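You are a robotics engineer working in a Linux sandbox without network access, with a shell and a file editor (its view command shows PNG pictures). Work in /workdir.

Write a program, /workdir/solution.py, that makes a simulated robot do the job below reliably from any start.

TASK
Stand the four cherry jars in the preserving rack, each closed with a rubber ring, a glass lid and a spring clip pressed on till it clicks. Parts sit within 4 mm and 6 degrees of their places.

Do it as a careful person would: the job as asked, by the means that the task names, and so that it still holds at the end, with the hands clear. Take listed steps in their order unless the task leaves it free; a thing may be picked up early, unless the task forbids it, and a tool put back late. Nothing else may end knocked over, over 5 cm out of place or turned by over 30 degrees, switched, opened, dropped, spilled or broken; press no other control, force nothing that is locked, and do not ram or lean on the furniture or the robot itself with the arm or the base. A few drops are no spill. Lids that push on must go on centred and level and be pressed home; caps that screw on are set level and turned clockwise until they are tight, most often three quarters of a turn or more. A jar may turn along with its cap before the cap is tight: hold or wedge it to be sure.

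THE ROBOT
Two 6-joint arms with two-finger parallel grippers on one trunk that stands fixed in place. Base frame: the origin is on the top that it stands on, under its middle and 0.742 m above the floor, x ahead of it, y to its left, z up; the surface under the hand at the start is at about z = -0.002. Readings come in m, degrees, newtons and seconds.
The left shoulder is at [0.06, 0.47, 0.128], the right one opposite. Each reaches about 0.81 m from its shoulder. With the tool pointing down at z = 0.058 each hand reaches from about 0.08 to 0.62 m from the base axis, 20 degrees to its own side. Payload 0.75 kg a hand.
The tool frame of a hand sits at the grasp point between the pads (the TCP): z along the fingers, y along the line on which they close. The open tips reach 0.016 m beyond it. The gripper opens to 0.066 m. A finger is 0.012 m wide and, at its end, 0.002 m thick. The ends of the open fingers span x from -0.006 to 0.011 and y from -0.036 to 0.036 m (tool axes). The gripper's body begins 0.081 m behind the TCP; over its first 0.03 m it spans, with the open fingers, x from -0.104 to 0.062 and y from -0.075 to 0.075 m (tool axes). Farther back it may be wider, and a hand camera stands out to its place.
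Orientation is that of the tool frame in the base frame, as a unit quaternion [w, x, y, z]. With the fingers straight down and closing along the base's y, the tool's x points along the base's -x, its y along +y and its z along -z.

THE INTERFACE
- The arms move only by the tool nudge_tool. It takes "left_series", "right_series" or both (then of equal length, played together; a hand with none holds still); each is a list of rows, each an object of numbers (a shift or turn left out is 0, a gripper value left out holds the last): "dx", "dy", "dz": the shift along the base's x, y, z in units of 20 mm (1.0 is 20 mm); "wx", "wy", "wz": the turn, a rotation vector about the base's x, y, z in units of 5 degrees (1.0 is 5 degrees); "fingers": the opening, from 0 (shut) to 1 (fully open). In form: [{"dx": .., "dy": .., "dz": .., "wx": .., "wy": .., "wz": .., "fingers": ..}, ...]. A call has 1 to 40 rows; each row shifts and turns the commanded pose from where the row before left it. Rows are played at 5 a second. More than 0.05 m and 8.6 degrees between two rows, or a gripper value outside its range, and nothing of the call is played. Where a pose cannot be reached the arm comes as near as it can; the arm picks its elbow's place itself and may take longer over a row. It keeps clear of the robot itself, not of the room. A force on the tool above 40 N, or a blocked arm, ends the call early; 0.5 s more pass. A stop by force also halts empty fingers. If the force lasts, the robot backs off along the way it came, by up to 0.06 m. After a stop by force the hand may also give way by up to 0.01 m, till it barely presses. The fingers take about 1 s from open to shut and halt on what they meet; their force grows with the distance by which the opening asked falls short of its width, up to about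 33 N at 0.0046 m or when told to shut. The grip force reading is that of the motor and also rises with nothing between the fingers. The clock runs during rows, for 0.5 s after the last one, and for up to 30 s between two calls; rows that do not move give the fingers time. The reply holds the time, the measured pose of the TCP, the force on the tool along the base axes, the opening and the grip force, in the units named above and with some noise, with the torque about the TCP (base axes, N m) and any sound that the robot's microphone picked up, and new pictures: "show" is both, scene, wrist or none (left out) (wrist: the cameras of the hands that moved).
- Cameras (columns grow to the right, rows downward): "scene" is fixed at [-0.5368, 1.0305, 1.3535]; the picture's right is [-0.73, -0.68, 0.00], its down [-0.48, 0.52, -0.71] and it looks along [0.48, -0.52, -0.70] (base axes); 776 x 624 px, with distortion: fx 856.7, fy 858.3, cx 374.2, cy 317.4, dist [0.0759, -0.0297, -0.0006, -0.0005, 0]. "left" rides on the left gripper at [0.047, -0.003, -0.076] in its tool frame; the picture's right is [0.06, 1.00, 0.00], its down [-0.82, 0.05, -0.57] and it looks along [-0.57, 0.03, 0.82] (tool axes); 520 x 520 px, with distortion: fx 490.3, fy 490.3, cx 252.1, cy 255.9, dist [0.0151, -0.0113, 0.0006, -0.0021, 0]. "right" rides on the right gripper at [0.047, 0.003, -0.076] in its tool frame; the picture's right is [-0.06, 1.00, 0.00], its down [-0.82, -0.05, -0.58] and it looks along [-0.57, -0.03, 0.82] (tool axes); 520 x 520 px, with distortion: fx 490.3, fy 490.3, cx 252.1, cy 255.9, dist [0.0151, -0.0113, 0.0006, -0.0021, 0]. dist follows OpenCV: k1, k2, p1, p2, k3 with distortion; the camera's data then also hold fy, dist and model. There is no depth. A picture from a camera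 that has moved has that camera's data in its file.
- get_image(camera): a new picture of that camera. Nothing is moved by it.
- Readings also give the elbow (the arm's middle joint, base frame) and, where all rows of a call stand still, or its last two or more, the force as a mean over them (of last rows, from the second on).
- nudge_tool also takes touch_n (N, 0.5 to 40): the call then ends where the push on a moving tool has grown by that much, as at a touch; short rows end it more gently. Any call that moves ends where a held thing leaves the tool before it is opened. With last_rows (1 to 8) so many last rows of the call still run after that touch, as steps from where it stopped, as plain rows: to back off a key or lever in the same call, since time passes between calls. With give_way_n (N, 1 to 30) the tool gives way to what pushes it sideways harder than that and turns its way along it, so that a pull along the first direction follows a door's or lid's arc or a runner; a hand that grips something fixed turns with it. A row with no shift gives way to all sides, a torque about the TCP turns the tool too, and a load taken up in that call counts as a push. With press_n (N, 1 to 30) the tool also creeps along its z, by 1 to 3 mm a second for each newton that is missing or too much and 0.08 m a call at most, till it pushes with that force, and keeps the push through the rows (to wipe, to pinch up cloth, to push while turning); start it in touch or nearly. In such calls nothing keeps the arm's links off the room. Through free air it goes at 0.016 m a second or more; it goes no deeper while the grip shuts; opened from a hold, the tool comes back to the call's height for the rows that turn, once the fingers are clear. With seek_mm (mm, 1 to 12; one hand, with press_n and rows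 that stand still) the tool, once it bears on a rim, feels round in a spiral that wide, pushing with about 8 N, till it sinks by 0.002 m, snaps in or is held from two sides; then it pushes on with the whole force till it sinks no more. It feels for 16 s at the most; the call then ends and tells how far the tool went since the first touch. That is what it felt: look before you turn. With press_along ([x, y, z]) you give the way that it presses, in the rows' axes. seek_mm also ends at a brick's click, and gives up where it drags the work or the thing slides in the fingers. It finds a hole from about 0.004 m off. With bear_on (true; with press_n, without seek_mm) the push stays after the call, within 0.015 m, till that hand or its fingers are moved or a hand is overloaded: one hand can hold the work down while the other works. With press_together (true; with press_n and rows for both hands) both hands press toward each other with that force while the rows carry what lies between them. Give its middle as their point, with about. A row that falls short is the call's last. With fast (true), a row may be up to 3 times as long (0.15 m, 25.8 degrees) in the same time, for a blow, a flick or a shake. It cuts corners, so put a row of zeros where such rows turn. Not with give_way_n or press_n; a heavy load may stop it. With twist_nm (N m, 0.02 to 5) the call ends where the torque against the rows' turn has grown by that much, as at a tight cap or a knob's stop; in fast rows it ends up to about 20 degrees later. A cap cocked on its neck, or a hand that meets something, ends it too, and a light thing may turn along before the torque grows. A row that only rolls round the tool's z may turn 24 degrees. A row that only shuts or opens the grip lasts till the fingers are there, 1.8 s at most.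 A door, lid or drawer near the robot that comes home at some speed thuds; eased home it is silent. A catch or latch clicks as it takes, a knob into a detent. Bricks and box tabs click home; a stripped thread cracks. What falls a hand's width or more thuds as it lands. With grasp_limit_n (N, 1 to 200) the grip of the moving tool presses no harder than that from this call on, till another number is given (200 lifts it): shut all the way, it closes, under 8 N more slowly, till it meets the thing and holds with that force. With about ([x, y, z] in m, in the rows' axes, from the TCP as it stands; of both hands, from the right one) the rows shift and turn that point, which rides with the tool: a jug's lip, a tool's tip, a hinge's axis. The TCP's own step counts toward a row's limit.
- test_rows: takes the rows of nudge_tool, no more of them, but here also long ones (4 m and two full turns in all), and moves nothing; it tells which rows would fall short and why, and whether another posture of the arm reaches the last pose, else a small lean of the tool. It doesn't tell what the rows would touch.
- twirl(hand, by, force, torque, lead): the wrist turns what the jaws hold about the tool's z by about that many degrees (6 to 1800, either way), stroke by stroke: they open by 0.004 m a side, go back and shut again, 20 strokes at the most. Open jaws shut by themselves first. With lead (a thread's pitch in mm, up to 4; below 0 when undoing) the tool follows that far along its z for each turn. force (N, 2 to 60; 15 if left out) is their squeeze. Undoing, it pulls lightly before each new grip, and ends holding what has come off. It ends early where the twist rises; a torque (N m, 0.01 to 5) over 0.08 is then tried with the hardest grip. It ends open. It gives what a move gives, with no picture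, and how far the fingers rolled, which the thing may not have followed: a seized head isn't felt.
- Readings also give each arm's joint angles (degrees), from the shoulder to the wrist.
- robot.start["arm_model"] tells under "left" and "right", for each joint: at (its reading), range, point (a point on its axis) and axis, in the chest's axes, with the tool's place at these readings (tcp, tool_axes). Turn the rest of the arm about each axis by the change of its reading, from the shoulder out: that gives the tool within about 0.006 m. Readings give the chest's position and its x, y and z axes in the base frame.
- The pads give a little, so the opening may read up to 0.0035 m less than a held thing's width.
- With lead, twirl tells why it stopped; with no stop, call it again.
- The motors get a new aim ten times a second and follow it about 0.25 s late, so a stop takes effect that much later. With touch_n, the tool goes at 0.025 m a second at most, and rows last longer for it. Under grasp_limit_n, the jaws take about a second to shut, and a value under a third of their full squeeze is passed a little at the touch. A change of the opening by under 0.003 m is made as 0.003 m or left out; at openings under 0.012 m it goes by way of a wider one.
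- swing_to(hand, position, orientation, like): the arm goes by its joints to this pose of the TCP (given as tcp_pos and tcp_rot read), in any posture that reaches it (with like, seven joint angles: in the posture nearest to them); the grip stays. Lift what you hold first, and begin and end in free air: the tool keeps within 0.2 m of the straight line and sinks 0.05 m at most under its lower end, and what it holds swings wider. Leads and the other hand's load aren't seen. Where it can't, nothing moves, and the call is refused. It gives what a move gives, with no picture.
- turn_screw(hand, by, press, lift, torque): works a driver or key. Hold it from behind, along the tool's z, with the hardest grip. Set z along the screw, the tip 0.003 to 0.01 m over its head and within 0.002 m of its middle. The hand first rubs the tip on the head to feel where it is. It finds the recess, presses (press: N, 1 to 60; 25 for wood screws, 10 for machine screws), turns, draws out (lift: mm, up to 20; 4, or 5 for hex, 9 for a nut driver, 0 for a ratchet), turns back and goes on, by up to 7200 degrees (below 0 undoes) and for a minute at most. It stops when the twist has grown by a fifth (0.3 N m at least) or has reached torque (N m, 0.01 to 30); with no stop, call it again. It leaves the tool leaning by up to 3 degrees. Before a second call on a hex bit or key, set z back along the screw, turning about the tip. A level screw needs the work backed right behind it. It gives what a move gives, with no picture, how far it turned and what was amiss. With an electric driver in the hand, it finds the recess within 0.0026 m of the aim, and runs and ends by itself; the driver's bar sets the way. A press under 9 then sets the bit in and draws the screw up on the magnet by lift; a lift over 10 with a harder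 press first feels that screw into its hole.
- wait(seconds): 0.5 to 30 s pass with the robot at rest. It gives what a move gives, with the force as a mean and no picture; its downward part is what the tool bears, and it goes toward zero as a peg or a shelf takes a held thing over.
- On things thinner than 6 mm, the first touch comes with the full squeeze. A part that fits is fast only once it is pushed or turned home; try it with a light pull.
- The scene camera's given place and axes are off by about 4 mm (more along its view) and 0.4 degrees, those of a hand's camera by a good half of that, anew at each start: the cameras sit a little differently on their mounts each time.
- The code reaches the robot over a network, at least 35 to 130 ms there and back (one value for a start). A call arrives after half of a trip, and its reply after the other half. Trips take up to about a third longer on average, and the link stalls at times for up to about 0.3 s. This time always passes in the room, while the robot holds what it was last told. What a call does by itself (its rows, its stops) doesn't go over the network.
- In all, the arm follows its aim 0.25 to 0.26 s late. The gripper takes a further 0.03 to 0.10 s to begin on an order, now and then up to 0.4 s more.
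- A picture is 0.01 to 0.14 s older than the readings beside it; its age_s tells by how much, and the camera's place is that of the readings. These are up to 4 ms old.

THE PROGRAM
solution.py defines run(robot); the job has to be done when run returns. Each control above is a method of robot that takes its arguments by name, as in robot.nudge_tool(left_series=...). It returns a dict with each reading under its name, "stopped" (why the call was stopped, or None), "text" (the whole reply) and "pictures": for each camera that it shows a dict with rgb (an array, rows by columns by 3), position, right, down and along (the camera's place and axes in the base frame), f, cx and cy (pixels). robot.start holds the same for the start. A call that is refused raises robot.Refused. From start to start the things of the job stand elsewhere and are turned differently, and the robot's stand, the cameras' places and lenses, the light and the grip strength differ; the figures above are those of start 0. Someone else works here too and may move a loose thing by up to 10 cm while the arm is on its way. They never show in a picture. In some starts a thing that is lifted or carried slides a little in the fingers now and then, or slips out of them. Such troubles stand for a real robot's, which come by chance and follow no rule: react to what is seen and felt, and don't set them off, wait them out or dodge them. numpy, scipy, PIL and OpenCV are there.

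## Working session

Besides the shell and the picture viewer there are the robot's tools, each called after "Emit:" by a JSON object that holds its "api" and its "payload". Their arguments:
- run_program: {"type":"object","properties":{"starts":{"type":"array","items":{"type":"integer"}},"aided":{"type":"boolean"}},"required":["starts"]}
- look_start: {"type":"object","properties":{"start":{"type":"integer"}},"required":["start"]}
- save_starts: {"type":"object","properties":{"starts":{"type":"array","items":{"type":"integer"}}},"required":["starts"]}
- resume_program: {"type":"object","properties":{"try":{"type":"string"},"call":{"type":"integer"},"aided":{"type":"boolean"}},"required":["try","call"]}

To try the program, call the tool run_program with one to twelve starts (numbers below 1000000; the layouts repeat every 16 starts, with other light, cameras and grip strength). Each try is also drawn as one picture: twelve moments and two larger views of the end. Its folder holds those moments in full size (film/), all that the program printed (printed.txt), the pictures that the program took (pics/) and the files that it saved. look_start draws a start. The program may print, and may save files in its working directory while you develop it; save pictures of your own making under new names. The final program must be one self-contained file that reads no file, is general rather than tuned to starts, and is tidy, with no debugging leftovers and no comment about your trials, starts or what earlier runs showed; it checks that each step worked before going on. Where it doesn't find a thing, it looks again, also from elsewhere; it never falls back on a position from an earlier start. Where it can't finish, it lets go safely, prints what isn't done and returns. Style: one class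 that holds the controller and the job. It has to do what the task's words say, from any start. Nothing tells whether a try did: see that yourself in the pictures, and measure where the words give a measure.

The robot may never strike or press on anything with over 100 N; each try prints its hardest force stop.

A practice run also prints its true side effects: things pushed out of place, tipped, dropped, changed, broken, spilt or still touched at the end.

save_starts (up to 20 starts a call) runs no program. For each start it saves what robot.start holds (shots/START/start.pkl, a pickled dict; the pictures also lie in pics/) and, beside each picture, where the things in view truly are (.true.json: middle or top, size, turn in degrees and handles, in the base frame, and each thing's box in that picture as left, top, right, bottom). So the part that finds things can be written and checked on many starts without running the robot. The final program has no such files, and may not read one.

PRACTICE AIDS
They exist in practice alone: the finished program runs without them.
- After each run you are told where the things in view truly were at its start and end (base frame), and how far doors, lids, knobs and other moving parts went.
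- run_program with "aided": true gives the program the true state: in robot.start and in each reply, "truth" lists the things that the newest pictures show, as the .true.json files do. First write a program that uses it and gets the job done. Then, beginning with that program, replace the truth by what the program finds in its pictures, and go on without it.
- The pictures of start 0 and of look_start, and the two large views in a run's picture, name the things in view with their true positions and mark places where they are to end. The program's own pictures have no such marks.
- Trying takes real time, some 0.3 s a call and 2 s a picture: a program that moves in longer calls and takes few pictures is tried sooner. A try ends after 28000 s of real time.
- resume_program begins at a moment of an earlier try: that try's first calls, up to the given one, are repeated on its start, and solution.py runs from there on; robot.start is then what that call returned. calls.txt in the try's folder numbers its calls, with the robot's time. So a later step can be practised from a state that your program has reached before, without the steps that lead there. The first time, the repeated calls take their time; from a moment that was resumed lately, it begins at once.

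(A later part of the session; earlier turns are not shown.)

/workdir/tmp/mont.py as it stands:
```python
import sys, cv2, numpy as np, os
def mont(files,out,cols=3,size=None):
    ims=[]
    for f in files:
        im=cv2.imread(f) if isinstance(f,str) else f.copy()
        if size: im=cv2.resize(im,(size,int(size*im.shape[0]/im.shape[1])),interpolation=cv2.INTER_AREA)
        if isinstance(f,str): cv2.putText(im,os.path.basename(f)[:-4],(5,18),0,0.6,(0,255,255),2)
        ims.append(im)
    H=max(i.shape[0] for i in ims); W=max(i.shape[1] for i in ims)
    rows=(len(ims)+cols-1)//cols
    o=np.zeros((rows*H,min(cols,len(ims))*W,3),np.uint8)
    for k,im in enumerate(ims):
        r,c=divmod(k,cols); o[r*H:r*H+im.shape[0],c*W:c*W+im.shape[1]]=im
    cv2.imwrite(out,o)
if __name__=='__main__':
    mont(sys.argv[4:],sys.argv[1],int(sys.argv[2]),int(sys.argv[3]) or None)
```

View /workdir/tmp/m.png

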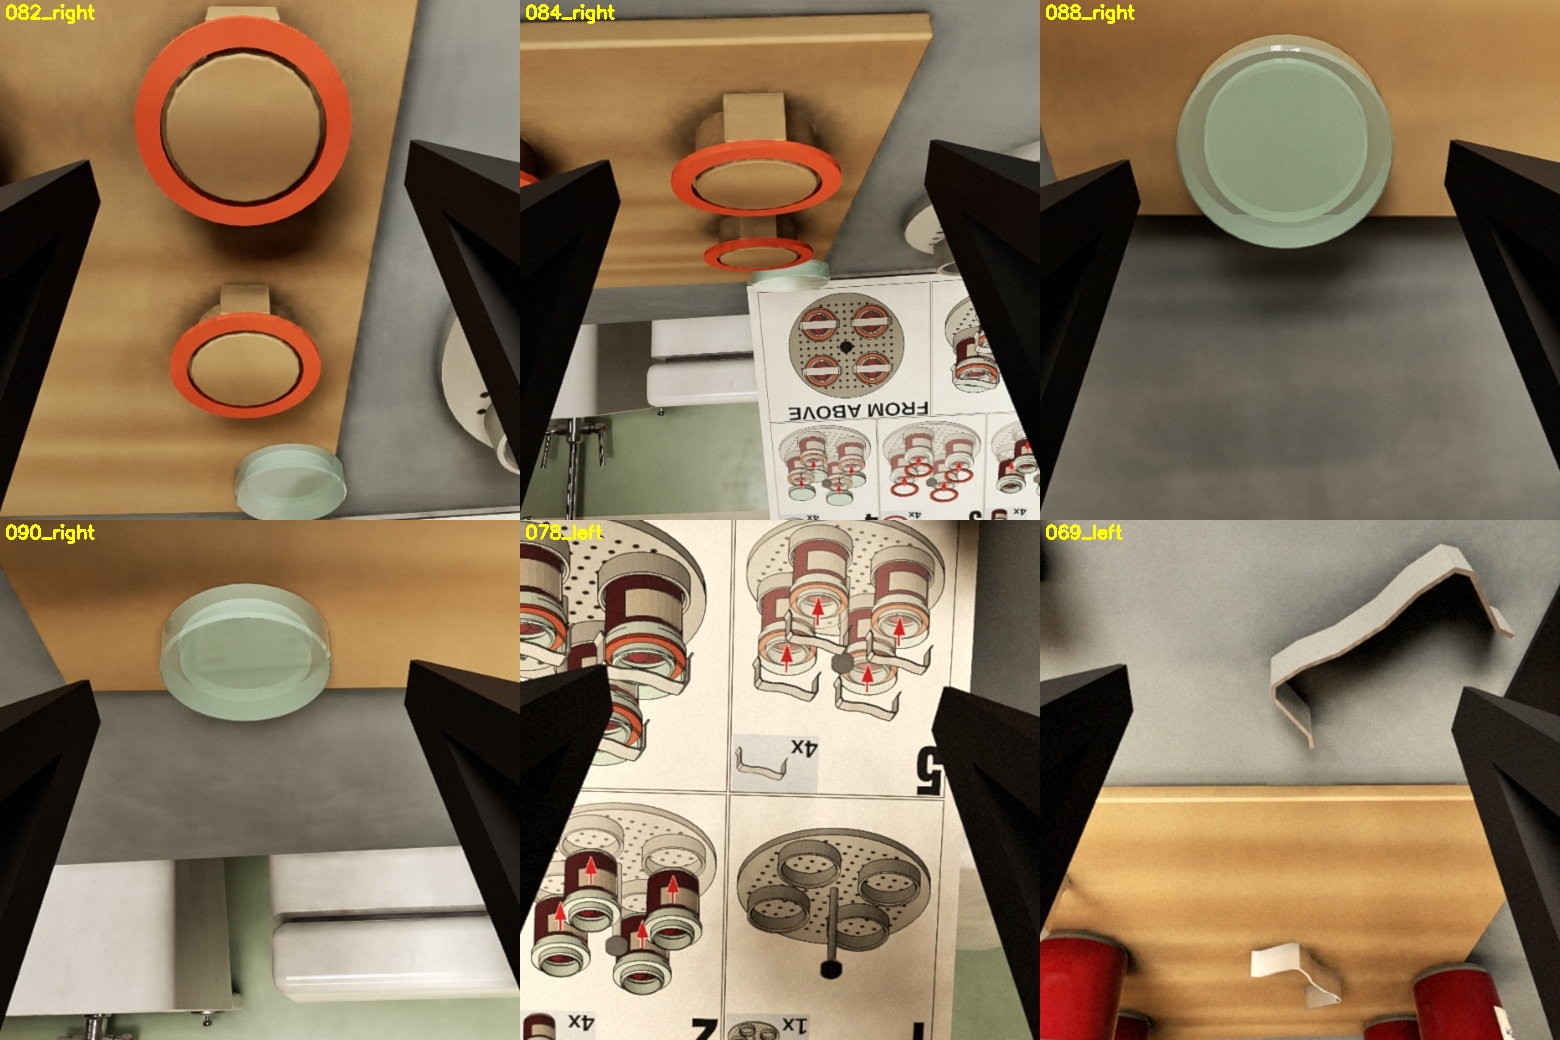

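```bash
cd /workdir; cat > exp/base.py <<'E'
import numpy as np, pickle, time, os, sys, cv2
from scipy.spatial.transform import Rotation as Rot
np.set_printoptions(precision=4, suppress=True, linewidth=160)
DOWN = np.diag([-1.,1,-1])
def Rq(q): return Rot.from_quat([q[1],q[2],q[3],q[0]]).as_matrix()
def rv(v): return Rot.from_rotvec(np.radians(v)).as_matrix()
def vr(R): return np.degrees(Rot.from_matrix(R).as_rotvec())
def ori(yaw=0,pitch=0,roll=0):
    return rv([0,0,yaw])@rv([0,pitch,0])@rv([roll,0,0])@DOWN
LIM=np.array([[-175,175],[-104,70],[2,178],[-175,175],[-105,126],[-175,175]],float)
def ik(h,p,R):
    sg=-1 if h=='left' else 1
    S=np.array([0.06,-sg*0.47,0.128]); a,b,c=0.3059,0.300,0.1997
    v=np.asarray(p)-c*R[:,2]-S
    az=np.arctan2(v[1],v[0]); r=np.hypot(v[0],v[1]); d=np.linalg.norm(v)
    if d>a+b-1e-3: return None
    ph=np.arctan2(r,v[2])
    up=ph-np.arccos((a*a+d*d-b*b)/(2*a*d)); fo=ph+np.arccos((b*b+d*d-a*a)/(2*b*d))
    F=rv([0,0,np.degrees(az)])@rv([0,np.degrees(fo),0])
    e=Rot.from_matrix(F.T@R).as_euler('ZYZ',degrees=True)
    q2=np.degrees(up)-11.3
    return np.array([sg*np.degrees(az),q2,np.degrees(fo)-q2,sg*e[0],e[1],sg*e[2]])
def margin(h,p,R):
    q=ik(h,p,R)
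    return -99 if q is None else min((q-LIM[:,0]).min(),(LIM[:,1]-q).min())
class B:
    def __init__(s,robot):
        s.r=robot; s.last=robot.start; s.log=[('start',None,dict(robot.start))]; s.verbose=True
    def pos(s,h): return np.array(s.last[h+'_tcp_pos'])
    def rot(s,h): return Rq(s.last[h+'_tcp_rot'])
    def note(s,tag,h,p=None,R=None):
        o=s.last
        s.log.append((tag,h,dict(o)))
        extra=[l for l in o['text'].split('\n') if not l.startswith(('left_','right_','chest','time','left joints allow','right joints allow'))]
        er='' if p is None else f"err {np.round((s.pos(h)-p)*1000,1)} {np.round(vr(s.rot(h)@R.T),1)}"
        if s.verbose or extra or o['stopped']: print(tag,h[0],o['time'],s.pos(h),er,'F',o[h+'_contact_force'],'gap',o[h+'_finger_gap'],o[h+'_finger_force'],o['stopped'] or '',extra or '')
    def rows(s,d,w=(0,0,0),step=0.03,f=None):
        d=np.array(d,float); w=np.array(w,float)
        n=int(max(1,np.ceil(np.linalg.norm(d)/step-1e-6),np.ceil(np.linalg.norm(w)/8)))
        row=dict(zip(['dx','dy','dz','wx','wy','wz'],map(float,np.r_[d/n/0.02,w/n/5])))
        if f is not None: row['fingers']=f
        return [row]*n
    def send(s,h,rows,tag='send',p=None,R=None,**kw):
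        s.last=s.r.nudge_tool(**{h+'_series':rows},**kw); s.note(tag,h,p,R); return s.last
    def by(s,h,d,w=(0,0,0),step=0.03,f=None,hold=0,tag='by',**kw):
        return s.send(h,s.rows(d,w,step,f)+[{'dx':0}]*hold,tag,**kw)
    def move(s,h,p,R,f=None,step=0.03,tag='move',hold=0,**kw):
        p=np.array(p,float)
        if margin(h,p,R)<2: print('unreachable',p,ik(h,p,R)); return None
        return s.send(h,s.rows(p-s.pos(h),vr(R@s.rot(h).T),step,f)+[{'dx':0}]*hold,tag,p,R,**kw)
    def settle(s,h,p,R,tol=0.0007,n=8,**kw):
        p=np.array(p,float)
        for i in range(n):
            if s.move(h,p,R,hold=1,**kw) is None: return
            if np.linalg.norm(p-s.pos(h))<tol: break
    def grip(s,h,gap,**kw):
        return s.send(h,[{'fingers':float(np.clip(gap/0.066,0,1))},{'dx':0}],'grip',**kw)
    def pic(s,c,tag='pic'):
        o=s.r.get_image(camera=c)
        s.log.append((tag,c,{**s.last,**o}))
        return o
    def save(s):
        pickle.dump(s.log,open('log.pkl','wb'))
E
python3 - <<'E'
exec(open('/workdir/exp/base.py').read())
import pickle
L=pickle.load(open('/workdir/runs/003_start7/log.pkl','rb'))
for t,h,o,c in L[-36:]:
    if 'time' in o: print(h,np.round(ik(h,o[h+'_tcp_pos'],Rq(o[h+'_tcp_rot']))-np.delete(o[h+'_joint angles'],2),2), np.delete(o[h+'_joint angles'],2))
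print(L[-1][2]['truth'])
E
cat exp/base.py > solution.py; cat >> solution.py <<'E'
def run(robot):
    b=B(robot); b.verbose=False; t0=time.time()
    tr=robot.start['truth']; tr=tr['things'] if isinstance(tr,dict) else tr
    c=np.array([t for t in tr if t['name']=='preserving rack'][0]['centre']); c[2]-=0.052
    rng=np.random.default_rng(1)
    for h,o,sg in (('left','right',1),('right','left',-1)):
        b.move(o,[0.3,-sg*0.42,0.25],ori())
        b.move(h,[c[0]-0.05,c[1]+sg*0.15,0.2],ori())
        n=0
        while n<24:
            yaw=-sg*np.interp(n,[0,23],[-40,150])+rng.uniform(-15,15)
            R=ori(yaw,rng.uniform(-15,25),rng.uniform(-15,15)) if n%2 else ori(yaw)
            al=R@np.array([-0.57,0,0.82]); d=rng.uniform(0.24,0.36)
            p=c-al*d-R@np.array([0.047,0,-0.076])-R[:,0]*0.03
            if p[2]<0.16 or margin(h,p,R)<5: continue
            b.move(h,p,R,hold=2); b.pic(h); n+=1
        b.move(h,[c[0]-0.05,c[1]+sg*0.15,0.2],ori(-sg*60))
    print('real',time.time()-t0)
    b.save()
E
```

```text
left [-0.02 -0.15  0.08  0.1  -0.05  0.05] [31.1 -4.2 90.9 -0.4 93.6 30.9]
left [-0.02 -0.14  0.05  0.1  -0.04  0.05] [31.1 -4.2 91.2 -0.4 93.3 30.9]
left [ 0.04 -0.18  0.19  0.05 -0.13  0.11] [31.1 -4.2 91.4 -0.4 93.  30.9]
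left [ 0.02 -0.12  0.12  0.    0.03 -0.05] [ 46.6  43.2  26.8  21.  123.6  57. ]
left [ 0.   -0.05  0.04 -0.08  0.06  0.1 ] [58.7 21.3 79.7 -9.1 76.1 60.7]
left [-0.04 -0.11  0.15 -0.01 -0.   -0.05] [ 42.1  -9.1 117.6  -8.1  65.   44.9]
left [-0.03 -0.17  0.13 -0.03 -0.12  0.03] [ 41.8  -9.  121.8  -8.3  59.2  45.4]
left [ 0.1  -0.1   0.13 -0.1  -0.08  0.03] [ 55.9 -12.9 127.1 -10.2  61.1  60.6]
left [-0.05 -0.13  0.1  -0.06 -0.07  0.1 ] [ 56.3 -10.9 132.3 -11.3  52.9  62.8]
left [ 0.01 -0.02  0.13  0.01 -0.04  0.16] [ 96.2  -7.4 149.  -58.7  63.3 136.7]
left [-0.05 -0.06  0.09 -0.    0.01  0.03] [ 90.  -21.  145.5 -13.6  57.8  97.2]
left [ 0.11 -0.12  0.11 -0.03 -0.16  0.18] [ 58.4 -13.8 140.9  21.3  67.3  47.3]
left [-0.11 -0.03  0.06  0.02 -0.08 -0.07] [ 44.4 -29.9 126.7  16.9 101.7  45.2]
left [-0.01 -0.05  0.08 -0.05 -0.02  0.  ] [ 59.   -5.8  98.4 -31.6  71.   64.9]
left [-0.04 -0.1   0.13  0.01 -0.07  0.05] [ 52.8  19.5  78.9 -26.9  65.1  60.3]
left [ 0.05 -0.17  0.22 -0.06 -0.18  0.11] [  7.9 -18.2 105.3  -1.4  83.5   8. ]
right [-0.02 -0.11  0.01 -0.04  0.04  0.01] [ 55.9   4.4 115.8  -0.4  59.6  56.2]
right [ 0.01 -0.07  0.07 -0.04 -0.01  0.08] [ 89.7   2.  132.5 -49.9  56.9 122.8]
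right [ 0.02 -0.07  0.04 -0.04  0.1   0.1 ] [ 43.1  -5.4 111.2  -0.7  73.7  43. ]
right [ 0.02 -0.12  0.05  0.04  0.03  0.02] [ 14.7  16.6 100.7  -0.1  63.   14.5]
right [-0.03 -0.04  0.11  0.16 -0.06 -0.12] [ 22.4  -4.6 131.8 -23.5  28.4  41.2]
[{'name': 'preserving rack', 'centre': [0.357, -0.008, 0.056], 'size': [0.194, 0.194, 0.114], 'yaw': -83.0, 'tilt': 0, 'foot_top_z': [-0.001, 0.113]}, {'name': 'cherry jar', 'centre': [0.428, 0.193, 0.043], 'size': [0.058, 0.058, 0.073], 'yaw': 15.0, 'tilt': 0, 'foot_top_z': [0.007, 0.08]}, {'name': 'rubber ring', 'centre': [0.254, -0.185, 0.024], 'size': [0.057, 0.057, 0.002], 'yaw': -92.0, 'tilt': 0, 'foot_top_z': [0.023, 0.025]}, {'name': 'glass lid', 'centre': [0.462, -0.367, 0.013], 'size': [0.058, 0.058, 0.012], 'yaw': -4.0, 'tilt': 0, 'foot_top_z': [0.007, 0.019]}, {'name': 'cherry jar', 'centre': [0.352, 0.416, 0.043], 'size': [0.058, 0.058, 0.073], 'yaw': -162.0, 'tilt': 0, 'foot_top_z': [0.007, 0.08]}, {'name': 'rubber ring', 'centre': [0.25, -0.283, 0.024], 'size': [0.057, 0.057, 0.002], 'yaw': -92.0, 'tilt': 0, 'foot_top_z': [0.023, 0.025]}, {'name': 'glass lid', 'centre': [0.353, -0.424, 0.013], 'size': [0.058, 0.058, 0.012], 'yaw': 35.0, 'tilt': 0, 'foot_top_z': [0.007, 0.019]}, {'name': 'cherry jar', 'centre': [0.442, 0.402, 0.043], 'size': [0.058, 0.058, 0.073], 'yaw': 171.0, 'tilt': 0, 'foot_top_z': [0.007, 0.08]}, {'name': 'rubber ring', 'centre': [0.246, -0.381, 0.024], 'size': [0.057, 0.057, 0.002], 'yaw': -92.0, 'tilt': 0, 'foot_top_z': [0.023, 0.025]}, {'name': 'glass lid', 'centre': [0.454, -0.17, 0.013], 'size': [0.058, 0.058, 0.012], 'yaw': 24.0, 'tilt': 0, 'foot_top_z': [0.007, 0.019]}, {'name': 'cherry jar', 'centre': [0.315, 0.193, 0.043], 'size': [0.058, 0.058, 0.073], 'yaw': 93.0, 'tilt': 0, 'foot_top_z':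 [0.007, 0.08]}, {'name': 'rubber ring', 'centre': [0.349, -0.189, 0.024], 'size': [0.057, 0.057, 0.002], 'yaw': -92.0, 'tilt': 0, 'foot_top_z': [0.023, 0.025]}, {'name': 'glass lid', 'centre': [0.298, -0.325, 0.013], 'size': [0.058, 0.058, 0.012], 'yaw': 153.0, 'tilt': 0, 'foot_top_z': [0.007, 0.019]}, {'name': 'spring clip', 'centre': [0.12, 0.314, 0.006], 'size': [0.067, 0.014, 0.028], 'yaw': -48.0, 'tilt': 90, 'foot_top_z': [-0.001, 0.013]}, {'name': 'spring clip', 'centre': [0.098, 0.19, 0.006], 'size': [0.067, 0.014, 0.028], 'yaw': 96.0, 'tilt': 90, 'foot_top_z': [-0.001, 0.013]}, {'name': 'spring clip', 'centre': [0.243, 0.168, 0.021], 'size': [0.067, 0.014, 0.028], 'yaw': -86.0, 'tilt': 0, 'foot_top_z': [0.007, 0.034]}]
```

```bash
cd /workdir; sed -i 's/if p\[2\]<0.16 or margin/if p[2]<0.16 or p[0]>c[0]+0.09 or margin/; s/\[-40,150\]/[-30,130]/' solution.py
```

```text
(no output)
```

Emit:
{"api": "run_program", "payload": {"starts": [7,3,15], "aided": true}}

```text
start 7: the program ran to its end; ended at 98 s after 102 calls; force stops 0; side effects: none; picture: runs/004_start7/film.png
truly, at the start (base frame, m): preserving rack middle [0.357, -0.008, 0.056], turned -83.0 degrees; cherry jar middle [0.428, 0.193, 0.043], turned 15.0 degrees; rubber ring middle [0.254, -0.185, 0.024], turned -92.0 degrees; glass lid middle [0.462, -0.367, 0.013], turned -4.0 degrees; cherry jar middle [0.352, 0.416, 0.043], turned -162.0 degrees; rubber ring middle [0.25, -0.283, 0.024], turned -92.0 degrees; glass lid middle [0.353, -0.424, 0.013], turned 35.0 degrees; cherry jar middle [0.442, 0.402, 0.043], turned 171.0 degrees; rubber ring middle [0.246, -0.381, 0.024], turned -92.0 degrees; glass lid middle [0.454, -0.17, 0.013], turned 24.0 degrees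; cherry jar middle [0.315, 0.193, 0.043], turned 93.0 degrees; rubber ring middle [0.349, -0.189, 0.024], turned -92.0 degrees; glass lid middle [0.298, -0.325, 0.013], turned 153.0 degrees; spring clip middle [0.12, 0.314, 0.006], turned -48.0 degrees; spring clip middle [0.098, 0.19, 0.006], turned 96.0 degrees; spring clip middle [0.243, 0.168, 0.021], turned -86.0 degrees
truly, at the end (base frame, m): preserving rack middle [0.357, -0.008, 0.056], turned -83.0 degrees; cherry jar middle [0.428, 0.193, 0.043], turned 15.0 degrees; rubber ring middle [0.254, -0.185, 0.024], turned -92.0 degrees; glass lid middle [0.462, -0.367, 0.013], turned -4.0 degrees; cherry jar middle [0.352, 0.416, 0.043], turned -162.0 degrees; rubber ring middle [0.25, -0.283, 0.024], turned -92.0 degrees; cherry jar middle [0.442, 0.402, 0.043], turned 171.0 degrees; rubber ring middle [0.246, -0.381, 0.024], turned -92.0 degrees; glass lid middle [0.454, -0.17, 0.013], turned 24.0 degrees; cherry jar middle [0.315, 0.193, 0.043], turned 93.0 degrees; rubber ring middle [0.349, -0.189, 0.024], turned -92.0 degrees; glass lid middle [0.298, -0.325, 0.013], turned 153.0 degrees; spring clip middle [0.12, 0.314, 0.006], turned -48.0 degrees; spring clip middle [0.098, 0.19, 0.006], turned 96.0 degrees; spring clip middle [0.243, 0.168, 0.021], turned -86.0 degrees; spring clip middle [0.337, 0.316, 0.014], turned -146.0 degrees
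real 90.78228449821472

start 3: the simulator could not run this start; take another

start 15: the simulator could not run this start; take another
```

```bash
cd /workdir; ls runs runs/*/ | head -50; cat runs/004_start7/printed.txt
```

```text
runs:
002_start1
003_start7
004_start15
004_start3
004_start7

runs/002_start1/:
pics

runs/003_start7/:
calls.txt
film
film.png
log.pkl
pics
printed.txt
solution.py

runs/004_start15/:
pics
printed.txt
solution.py

runs/004_start3/:
pics
printed.txt
solution.py

runs/004_start7/:
calls.txt
film
film.png
log.pkl
pics
printed.txt
solution.py
real 90.78228449821472
```

```bash
cd /workdir; ls runs/004_start3/pics | grep png | tr '\n' ' '; echo; ls runs/004_start15/pics | grep png| tr '\n' ' '; echo; cat runs/004_start3/printed.txt; timeout 60 python3 - <<'E'
exec(open('/workdir/exp/base.py').read())
for c in ([0.389,-0.047,0.004],[0.327,0.052,0.002]):
    c=np.array(c); rng=np.random.default_rng(1)
    for h,sg in (('left',1),('right',-1)):
        n=0;k=0
        while n<24 and k<5000:
            k+=1
            yaw=-sg*np.interp(n,[0,23],[-30,130])+rng.uniform(-15,15)
            R=ori(yaw,rng.uniform(-15,25),rng.uniform(-15,15)) if n%2 else ori(yaw)
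            al=R@np.array([-0.57,0,0.82]); d=rng.uniform(0.24,0.36)
            p=c-al*d-R@np.array([0.047,0,-0.076])-R[:,0]*0.03
            if p[2]<0.16 or p[0]>c[0]+0.09 or margin(h,p,R)<5: continue
            n+=1
        print(c,h,n,k)
E
```

```text
000_left.png 000_right.png 000_scene.png 
000_left.png 000_right.png 000_scene.png 005_left.png 007_left.png 009_left.png 012_left.png 014_left.png 016_left.png 018_left.png 021_left.png 023_left.png 026_left.png 028_left.png 030_left.png 032_left.png 035_left.png 037_left.png 039_left.png 042_left.png 044_left.png 046_left.png 048_left.png 051_left.png 053_left.png 055_left.png 058_left.png 
[ 0.389 -0.047  0.004] left 0 5000
[ 0.389 -0.047  0.004] right 24 47
[0.327 0.052 0.002] left 24 48
[0.327 0.052 0.002] right 0 5000
```

```bash
cd /workdir
cat >> exp/base.py <<'E'
def watchdog(sec):
    import threading
    def die():
        print('WATCHDOG',flush=True); os._exit(1)
    t=threading.Timer(sec,die); t.daemon=True; t.start()
E
P=runs/004_start7/pics; python3 tmp/mont.py tmp/m.png 4 390 $(ls $P/*_left.png | sed -n '2p;7p;12p;17p;22p;25p') $(ls $P/*_right.png | sed -n '3p;14p')
```

```text
(no output)
```

View /workdir/tmp/m.png

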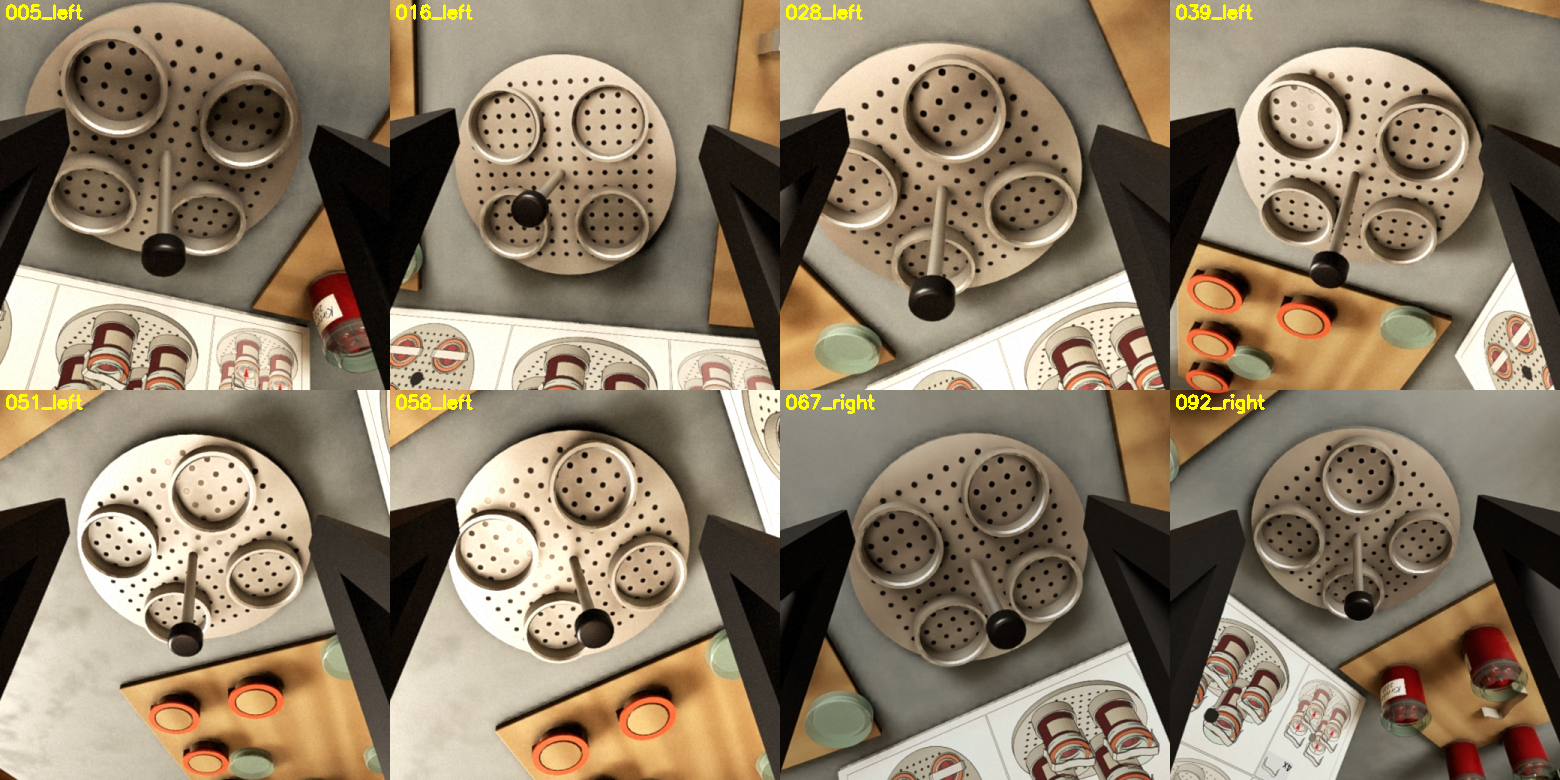

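```bash
cd /workdir; cat > exp/vis.py <<'E'
import numpy as np, cv2, pickle
from scipy.spatial.transform import Rotation as Rot
np.set_printoptions(precision=4, suppress=True, linewidth=160)
def Rq(q): return Rot.from_quat([q[1],q[2],q[3],q[0]]).as_matrix()
def rv(v): return Rot.from_rotvec(np.radians(v)).as_matrix()
def vr(R): return np.degrees(Rot.from_matrix(R).as_rotvec())
class Cam:
    def __init__(s,p):
        s.rgb=p['rgb']; s.K=np.array([[p['f'],0,p['cx']],[0,p['fy'],p['cy']],[0,0,1]]); s.dist=np.array(p['dist'],float)
        s.R=Rot.from_matrix(np.c_[p['right'],p['down'],p['along']]).as_matrix(); s.p=np.array(p['position'],float)
        s.im=cv2.undistort(s.rgb,s.K,s.dist)
    def proj(s,X):
        c=(np.asarray(X)-s.p)@s.R@s.K.T
        return c[...,:2]/c[...,2:]
    def ray(s,uv):
        uv=np.asarray(uv,float); return np.concatenate([uv,np.ones(uv.shape[:-1]+(1,))],-1)@np.linalg.inv(s.K).T@s.R.T
    def plane(s,uv,z):
        r=s.ray(uv); return s.p+r*((z-s.p[2])/r[...,2:])
    def top(s,c,half,res):
        g=np.arange(-half,half,res); X,Y=np.meshgrid(g,g)
        uv=s.proj(np.stack([c[0]+X,c[1]-Y,c[2]+0*X],-1)).astype(np.float32)
        return cv2.remap(s.im,uv[...,0],uv[...,1],cv2.INTER_CUBIC)
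E
python3 - <<'E'
import sys; sys.path.insert(0,'/workdir/exp')
from vis import *
L=pickle.load(open('/workdir/runs/004_start7/log.pkl','rb'))
P=[(h,o) for t,h,o in L if t=='pic']
ims=[Cam(P[i][1]['pictures'][P[i][0]]).top([0.357,-0.008,0.004],0.12,0.00032) for i in (5,33)]
cv2.imwrite('/workdir/tmp/m.png',np.hstack(ims)[:,:,::-1])
E
```

```text
(no output)
```

View /workdir/tmp/m.png

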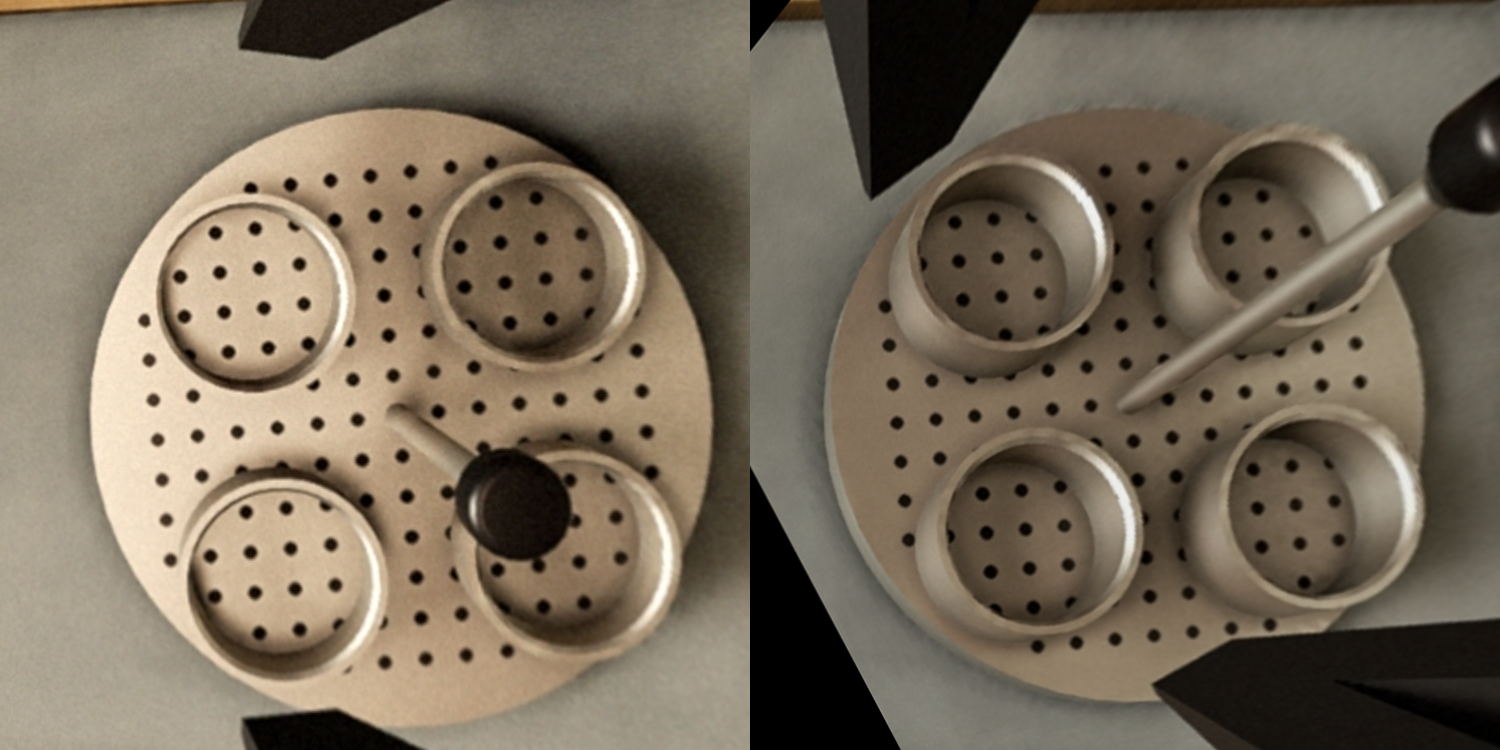

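```bash
cd /workdir; cat >> exp/vis.py <<'E'
from scipy.spatial import cKDTree
from scipy import ndimage as ndi
PITCH=0.0125
def holes(cam,c):
    res=0.0005; half=0.14
    g=np.log(cam.top(c,half,res).astype(np.float32).mean(2)+8)
    b=cv2.GaussianBlur(g,(0,0),2.6)
    xx=cv2.Sobel(b,-1,2,0)/4; yy=cv2.Sobel(b,-1,0,2)/4; xy=cv2.Sobel(b,-1,1,1)/4
    lo=((xx+yy)/2-np.sqrt(((xx-yy)/2)**2+xy**2))*2.6**2; hi=(xx+yy)*2.6**2-lo
    pk=(lo==ndi.maximum_filter(lo,9))&(lo>0.05)&(lo>0.62*hi)
    pk[:3]=pk[-3:]=0; pk[:,:3]=pk[:,-3:]=0
    r,q=np.nonzero(pk); t=xx+yy
    dq=(t[r,q+1]-t[r,q-1])/(2*(2*t[r,q]-t[r,q+1]-t[r,q-1])); dr=(t[r+1,q]-t[r-1,q])/(2*(2*t[r,q]-t[r+1,q]-t[r-1,q]))
    return np.c_[c[0]-half+(q+np.clip(dq,-1,1))*res,c[1]+half-(r+np.clip(dr,-1,1))*res,np.full(len(r),c[2])]
def valid(ij):
    d=np.hypot(np.abs(ij[:,0])*PITCH-0.042,np.abs(ij[:,1])*PITCH-0.042)
    n=(ij**2).sum(1)
    return (n<=45)&(n>0)&((d<0.0245)|(d>0.030))
def rack(cam,c):
    P=holes(cam,c); xy=P[:,:2]
    if len(P)<12: return None
    pr=cKDTree(xy).query_pairs(PITCH*1.2,output_type='ndarray'); d=xy[pr[:,0]]-xy[pr[:,1]]
    k=np.linalg.norm(d,axis=1)>PITCH*0.82; pr=pr[k]; d=d[k]
    a=np.angle(np.exp(4j*np.arctan2(d[:,1],d[:,0])).sum())/4; sc=np.median(np.linalg.norm(d,axis=1))
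    A=np.array([[np.cos(a),-np.sin(a)],[np.sin(a),np.cos(a)]])
    best=None
    for seed in np.argsort(-np.bincount(pr.ravel()))[:4]:
        g=(xy-xy[seed])@A/sc
        for rad in (2.3,3.5,5,8,14,14):
            ok=(np.linalg.norm(g-np.round(g),axis=1)<(0.22 if rad<10 else 0.1))&(np.linalg.norm(g,axis=1)<rad)
            if ok.sum()<5: break
            if rad<4:
                M=np.linalg.lstsq(np.c_[xy[ok],np.ones(ok.sum())],np.round(g[ok]),rcond=None)[0]; g=np.c_[xy,np.ones(len(xy))]@M
            else:
                H=cv2.findHomography(xy[ok],np.round(g[ok]))[0]; g=cv2.perspectiveTransform(xy[None],H)[0]
        if best is None or ok.sum()>best[0].sum(): best=(ok,np.round(g))
    ok,g=best; g=g[ok]; P=P[ok]
    sc=sorted(((valid(g+[i,j]).sum(),i,j) for i in range(-7,8) for j in range(-7,8)),reverse=True)
    g=g+sc[0][1:]; v=valid(g)
    X=np.c_[g[v]*PITCH,np.zeros(v.sum())]; uv=cam.proj(P[v])
    for it in range(3):
        _,r,t=cv2.solvePnP(X,uv,cam.K,None)
        e=np.linalg.norm(cv2.projectPoints(X,r,t,cam.K,None)[0][:,0]-uv,axis=1)
        k=e<max(2.5*np.median(e),0.2); X=X[k]; uv=uv[k]
    return cv2.Rodrigues(r)[0],t.ravel(),len(X),sc[0][0]-sc[1][0],np.median(e)
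E
cat > tmp/an1.py <<'E'
import sys; sys.path.insert(0,'/workdir/exp')
from vis import *
L=pickle.load(open('/workdir/runs/004_start7/log.pkl','rb'))
c=np.array([0.357,-0.008,0.004]); Rr=rv([0,0,7]); out=[]
for t,h,o in L:
    if t!='pic': continue
    cam=Cam(o['pictures'][h]); R,tt,n,m,e=rack(cam,c)
    Rc=Rr@R.T; pc=c-Rc@tt
    Rt=Rq(o[h+'_tcp_rot']); pt=np.array(o[h+'_tcp_pos'])
    tcp=pc+Rc@cam.R.T@(pt-cam.p)
    print(h[0],n,m,round(e,2),'rot',np.round(vr(Rc@cam.R.T),1),'tool',np.round(Rt.T@vr(Rc@cam.R.T),1),'tcp',np.round((tcp-pt)*1000,1),np.delete(o[h+'_joint angles'],2).round(0))
    out.append((h,np.delete(o[h+'_joint angles'],2),cam.R,cam.p,R,tt,Rt,pt))
pickle.dump((out,L[0][2]['arm_model']),open('/workdir/tmp/cal7.pkl','wb'))
E
python3 tmp/an1.py
```

```text
l 75 15 0.11 rot [1.2 1.5 1.7] tool [-1.7  1.1 -1.7] tcp [ 4.   7.  -5.2] [ 67.  49.  26.  -1. 106.  86.]
l 9 0 51.68 rot [-71.1 -28.5 -32.6] tool [78.7  6.9 26.2] tcp [ 202.2  -46.7 -164.3] [75. 30. 54. -5. 89. 98.]
l 85 14 0.12 rot [1.2 1.6 1.7] tool [-1.2  1.5 -1.7] tcp [ 4.1  6.  -5.6] [67. 34. 47.  1. 98. 70.]
l 75 7 0.1 rot [1.  1.2 2.2] tool [-1.6  1.2 -1.8] tcp [ 6.5  7.5 -5.2] [ 79.  45.  31. -13. 107.  83.]
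l 77 14 0.14 rot [1.2 1.6 1.7] tool [-1.5  1.3 -1.7] tcp [ 4.3  6.8 -4.8] [ 68.  44.  35.  -0. 103.  81.]
l 95 19 0.07 rot [1.3 2.  0.8] tool [-0.9  1.9 -1.5] tcp [ 2.3  5.2 -5.9] [ 54.  32.  45.  21. 104.  56.]
l 83 14 0.09 rot [1.2 1.7 1.7] tool [-1.   1.8 -1.7] tcp [ 4.5  6.3 -5.7] [68. 31. 50. -0. 99. 61.]
l 72 8 0.08 rot [0.9 1.5 2.4] tool [-0.7  1.9 -2.2] tcp [ 6.6  4.9 -6. ] [ 76.  14.  86. -14.  75.  54.]
l 87 17 0.08 rot [1.1 1.9 1.8] tool [ 0.2  2.2 -1.8] tcp [ 3.2  4.5 -6.3] [63. 20. 67.  0. 91. 29.]
l 92 17 0.07 rot [1.3 1.9 1.4] tool [ 0.6  2.1 -1.5] tcp [ 1.6  5.3 -5.1] [ 56.  39.  35.   6. 115.  15.]
l 86 14 0.11 rot [1.  1.9 1.9] tool [ 0.3  2.2 -1.8] tcp [ 2.6  4.5 -5.2] [62. 27. 67.  0. 89. 27.]
l 81 11 0.09 rot [0.8 2.7 1.4] tool [ 1.4  1.9 -2.1] tcp [ 1.7  1.2 -7. ] [53.  3. 98.  9. 67. -4.]
l 86 18 0.1 rot [1.  2.1 1.8] tool [ 1.2  1.9 -1.8] tcp [ 1.7  3.9 -6.1] [58. 22. 69.  0. 88.  0.]
l 92 18 0.08 rot [1.  1.9 1.9] tool [ 1.1  2.  -1.7] tcp [ 2.2  4.7 -6.1] [ 61.  23.  60.  -2. 100.   5.]
l 86 17 0.07 rot [1.  2.1 1.8] tool [ 1.3  1.9 -1.9] tcp [ 1.5  4.1 -6. ] [58. 24. 69. -0. 87. -3.]
l 75 15 0.09 rot [0.9 2.4 1.5] tool [ 2.2  1.1 -1.8] tcp [-0.3  3.  -6. ] [ 49.  24.  67.   6.  90. -32.]
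l 87 16 0.07 rot [1.  2.2 1.8] tool [ 1.7  1.7 -1.8] tcp [ 1.4  3.6 -6. ] [ 56.  21.  70.   0.  91. -12.]
l 78 14 0.08 rot [1.2 2.2 1.3] tool [ 2.1  1.2 -1.4] tcp [-0.9  5.2 -5.6] [ 48.  45.  29.   9. 116. -31.]
l 82 11 0.07 rot [0.9 2.4 1.8] tool [ 2.5  0.7 -1.8] tcp [-0.2  3.7 -6.7] [ 49.  26.  61.   0.  95. -46.]
l 79 15 0.07 rot [0.9 2.3 1.6] tool [ 2.3  0.9 -1.7] tcp [-0.6  4.  -6.7] [ 48.  28.  50.   4. 104. -40.]
l 77 15 0.07 rot [1.  2.4 1.7] tool [ 2.6 -0.4 -1.7] tcp [-1.2  4.4 -7. ] [ 47.  37.  40.   0. 103. -72.]
l 75 14 0.07 rot [1.  2.5 1.5] tool [ 2.6 -0.3 -1.6] tcp [-1.6  4.3 -7. ] [ 43.  38.  36.   4. 108. -72.]
l 67 15 0.09 rot [1.  2.4 1.8] tool [ 2.6 -0.2 -1.7] tcp [-0.4  4.3 -6.2] [ 50.  37.  51.   0.  94. -65.]
l 76 15 0.08 rot [0.7 2.2 2.3] tool [ 2.6 -0.1 -2. ] tcp [ 1.5  5.6 -7.8] [ 57.  28.  56. -12.  92. -64.]
r 83 15 0.07 rot [ 0.7 -0.7  1.6] tool [-1.  -0.2 -1.6] tcp [-0.6  2.7 -3.3] [ 66.  50.  23.  -1. 107.  94.]
r 90 15 0.06 rot [ 0.9 -1.   1.3] tool [-0.9 -0.5 -1.6] tcp [-0.1  2.9 -3.2] [60. 24. 65. 12. 85. 75.]
r 91 14 0.06 rot [ 0.9 -0.7  1.5] tool [-1.  -0.4 -1.6] tcp [-0.6  2.6 -3.7] [ 69.  37.  37.   0. 104.  84.]
r 98 18 0.05 rot [ 1.3 -0.7  1.2] tool [-0.8 -0.6 -1.5] tcp [-0.7  3.1 -4.3] [ 55.  44.  22.  19. 119.  60.]
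r 82 19 0.08 rot [ 0.8 -0.6  1.6] tool [-0.9 -0.4 -1.6] tcp [-0.6  2.9 -3.1] [66. 39. 47. -0. 96. 79.]
r 73 4 0.06 rot [ 0.7 -0.7  1.7] tool [-1.  -0.5 -1.6] tcp [-0.7  3.1 -2.9] [74. 16. 82. -9. 72. 76.]
r 82 14 0.07 rot [ 1.  -0.6  1.6] tool [-0.9 -0.7 -1.6] tcp [-0.7  3.2 -3.5] [67. 24. 61.  1. 93. 57.]
r 83 15 0.06 rot [ 1.  -0.5  1.6] tool [-0.9 -0.7 -1.6] tcp [-0.8  3.  -3.9] [ 67.  28.  53.   1. 101.  57.]
r 84 11 0.07 rot [ 1.  -0.4  1.6] tool [-0.9 -0.7 -1.6] tcp [-0.4  3.2 -3.9] [68. 25. 59.  0. 98. 54.]
r 78 10 0.08 rot [ 0.9 -0.7  1.6] tool [-0.7 -0.9 -1.6] tcp [-0.9  3.1 -3. ] [64.  6. 95. -2. 67. 32.]
r 86 16 0.07 rot [ 1.  -0.5  1.6] tool [-0.8 -0.9 -1.6] tcp [-0.7  3.2 -3.8] [65. 17. 70. -0. 91. 39.]
r 72 5 0.08 rot [ 0.6 -0.1  1.9] tool [-0.8 -0.8 -1.6] tcp [-1.2  3.7 -3.5] [ 81.  13.  87. -19.  82.  49.]
r 92 17 0.06 rot [ 1.  -0.4  1.6] tool [-0.3 -1.  -1.6] tcp [-1.   2.9 -4.1] [57. 12. 74.  1. 93. -1.]
r 93 17 0.07 rot [ 1.1 -0.2  1.5] tool [-0.3 -1.  -1.6] tcp [-1.5  2.5 -3.9] [ 56.  30.  55.   2. 102.   3.]
r 86 19 0.07 rot [ 1.  -0.2  1.6] tool [-0.1 -1.  -1.6] tcp [-1.3  2.6 -3.4] [56. 20. 74.  0. 88. -9.]
r 87 18 0.07 rot [ 0.9 -0.4  1.6] tool [-0.1 -1.  -1.6] tcp [-1.3  2.8 -3.1] [ 55.  13.  85.   1.  77. -11.]
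r 90 16 0.06 rot [ 0.9 -0.3  1.6] tool [ 0.1 -0.9 -1.6] tcp [-1.6  2.5 -3.4] [ 52.  18.  73.   1.  87. -29.]
r 87 15 0.08 rot [ 0.6 -0.2  1.7] tool [ 0.1 -0.9 -1.6] tcp [-1.9  2.6 -3.1] [ 56.  15.  84.  -7.  74. -31.]
r 89 14 0.06 rot [ 0.8 -0.2  1.6] tool [ 0.2 -0.8 -1.6] tcp [-1.7  1.9 -3.7] [ 51.  20.  67.   0.  91. -41.]
r 87 14 0.07 rot [ 0.8 -0.1  1.6] tool [ 0.2 -0.8 -1.6] tcp [-1.7  2.3 -3.8] [ 52.  24.  64.  -3.  93. -40.]
r 86 12 0.06 rot [ 0.7 -0.1  1.6] tool [ 0.3 -0.7 -1.6] tcp [-1.6  2.1 -3.6] [ 48.  26.  60.  -0.  94. -58.]
r 84 13 0.08 rot [ 0.8 -0.1  1.6] tool [ 0.3 -0.7 -1.6] tcp [-1.8  1.8 -3.4] [ 48.  30.  58.   1.  92. -59.]
r 88 13 0.05 rot [ 0.7 -0.1  1.6] tool [ 0.4 -0.6 -1.6] tcp [-1.8  1.7 -3.8] [ 46.  30.  54.   0.  99. -66.]
r 84 20 0.08 rot [-0.   0.2  1.6] tool [ 0.5 -0.4 -1.5] tcp [-2.   1.3 -3.6] [ 65.  29.  56. -25.  91. -78.]
```

```bash
cd /workdir; cat > tmp/an2.py <<'E'
import sys; sys.path.insert(0,'/workdir/exp')
from vis import *
from scipy.optimize import least_squares
out,AM=pickle.load(open('/workdir/tmp/cal7.pkl','rb')); del out[1]
J=[0,1,3,4,5,6]
def chain(h,q):
    m=AM[h]; R=np.eye(3); t=np.array([0,0,0.128]); ax=[];pt=[]
    for k,j in enumerate(J):
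        a=np.array(m['axis'][j]); a/=np.linalg.norm(a); p=np.array(m['point'][j])
        ax.append(R@a); pt.append(R@p+t)
        Q=rv(a*(q[k]-m['at'][j])); t=t+R@(p-Q@p); R=R@Q
    return R,t,np.array(ax),np.array(pt),R@np.array(m['tcp'])+t
def grav(h,q,Rt):
    R,t,ax,pt,tcp=chain(h,q)
    ms=[(0.8,(pt[1]+2*pt[2])/3,1),(0.75,(pt[2]+pt[4])/2,2),(0.75,pt[4]+0.09*Rt[:,2]-0.012*Rt[:,0],5)]
    tau=np.zeros(6)
    for m,c,l in ms:
        for k in range(l+1): tau[k]+=ax[k]@np.cross(c-pt[k],[0,0,-9.81*m])
    return tau
G=[grav(o[0],o[1],o[6]) for o in out]; C0=[chain(o[0],o[1]) for o in out]
def res(x,full=False):
    c=np.array([0.357,-0.008,0.004])+x[:3]/1000; Rr=rv([0,0,7+x[3]]); r=[]
    for (h,q,cR,cp,R,tt,Rt,pt),g,c0 in zip(out,G,C0):
        y=x[5:23] if h=='left' else x[23:41]
        R1,t1=chain(h,q+y[:6]+y[6:12]*g)[:2]; D=R1@c0[0].T; d=t1-D@c0[1]
        Rc=D@cR@rv(y[12:15]); pc=D@(cp+Rt@y[15:18]/1000)+d
        r.append(np.r_[vr(Rc@R@Rr.T)/0.1,(pc+Rc@tt*(1+x[4]/100)-c)*1000/0.3])
    if full: return np.array(r)
    pr=np.r_[[1.5]*6,[0.5]*6,[0.25]*3,[2]*3]
    return np.r_[np.ravel(r),x[:5]/[0.4,0.4,2,0.4,1],x[5:23]/pr,x[23:]/pr]
s=least_squares(res,np.zeros(41)); x=s.x; sd=np.sqrt(np.diag(np.linalg.inv(s.jac.T@s.jac)))
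print(x[:5],sd[:5]); print(x[5:].reshape(6,6).round(2)); print(sd[5:].reshape(6,6).round(2))
r=res(x,True)*np.r_[[0.1]*3,[0.3]*3]; print(r[:23].std(0),r[23:].std(0)); print(np.array(G).mean(0),np.array(G).std(0))
E
timeout 300 python3 tmp/an2.py
```

```text
[-0.4804  1.2504  2.8538  0.3865  1.2872] [0.321  0.2716 0.7265 0.0862 0.1738]
[[-0.77  0.68  0.23  0.85  2.43  1.46]
 [ 0.   -0.05 -0.3  -0.21  0.14  0.01]
 [ 0.   -0.31 -0.27  0.1   0.3   1.31]
 [ 0.33 -0.27  0.17 -0.04 -0.65 -1.59]
 [ 0.    0.02 -0.03  0.14 -0.01  0.09]
 [-0.28  0.28  0.14  1.65  0.34 -1.67]]
[[0.04 0.14 0.6  0.02 0.09 0.26]
 [0.5  0.01 0.17 0.16 0.24 0.49]
 [0.03 0.14 0.2  0.3  0.29 0.72]
 [0.04 0.13 0.47 0.02 0.08 0.26]
 [0.5  0.01 0.13 0.16 0.23 0.49]
 [0.03 0.14 0.2  0.3  0.29 0.74]]
[0.0976 0.0825 0.0446 0.2123 0.2483 0.4137] [0.031  0.0296 0.0158 0.1166 0.1697 0.1186]
[0.     7.0507 3.3224 0.0115 0.0564 0.001 ] [0.     0.8123 0.0951 0.1002 0.0551 0.0074]
```

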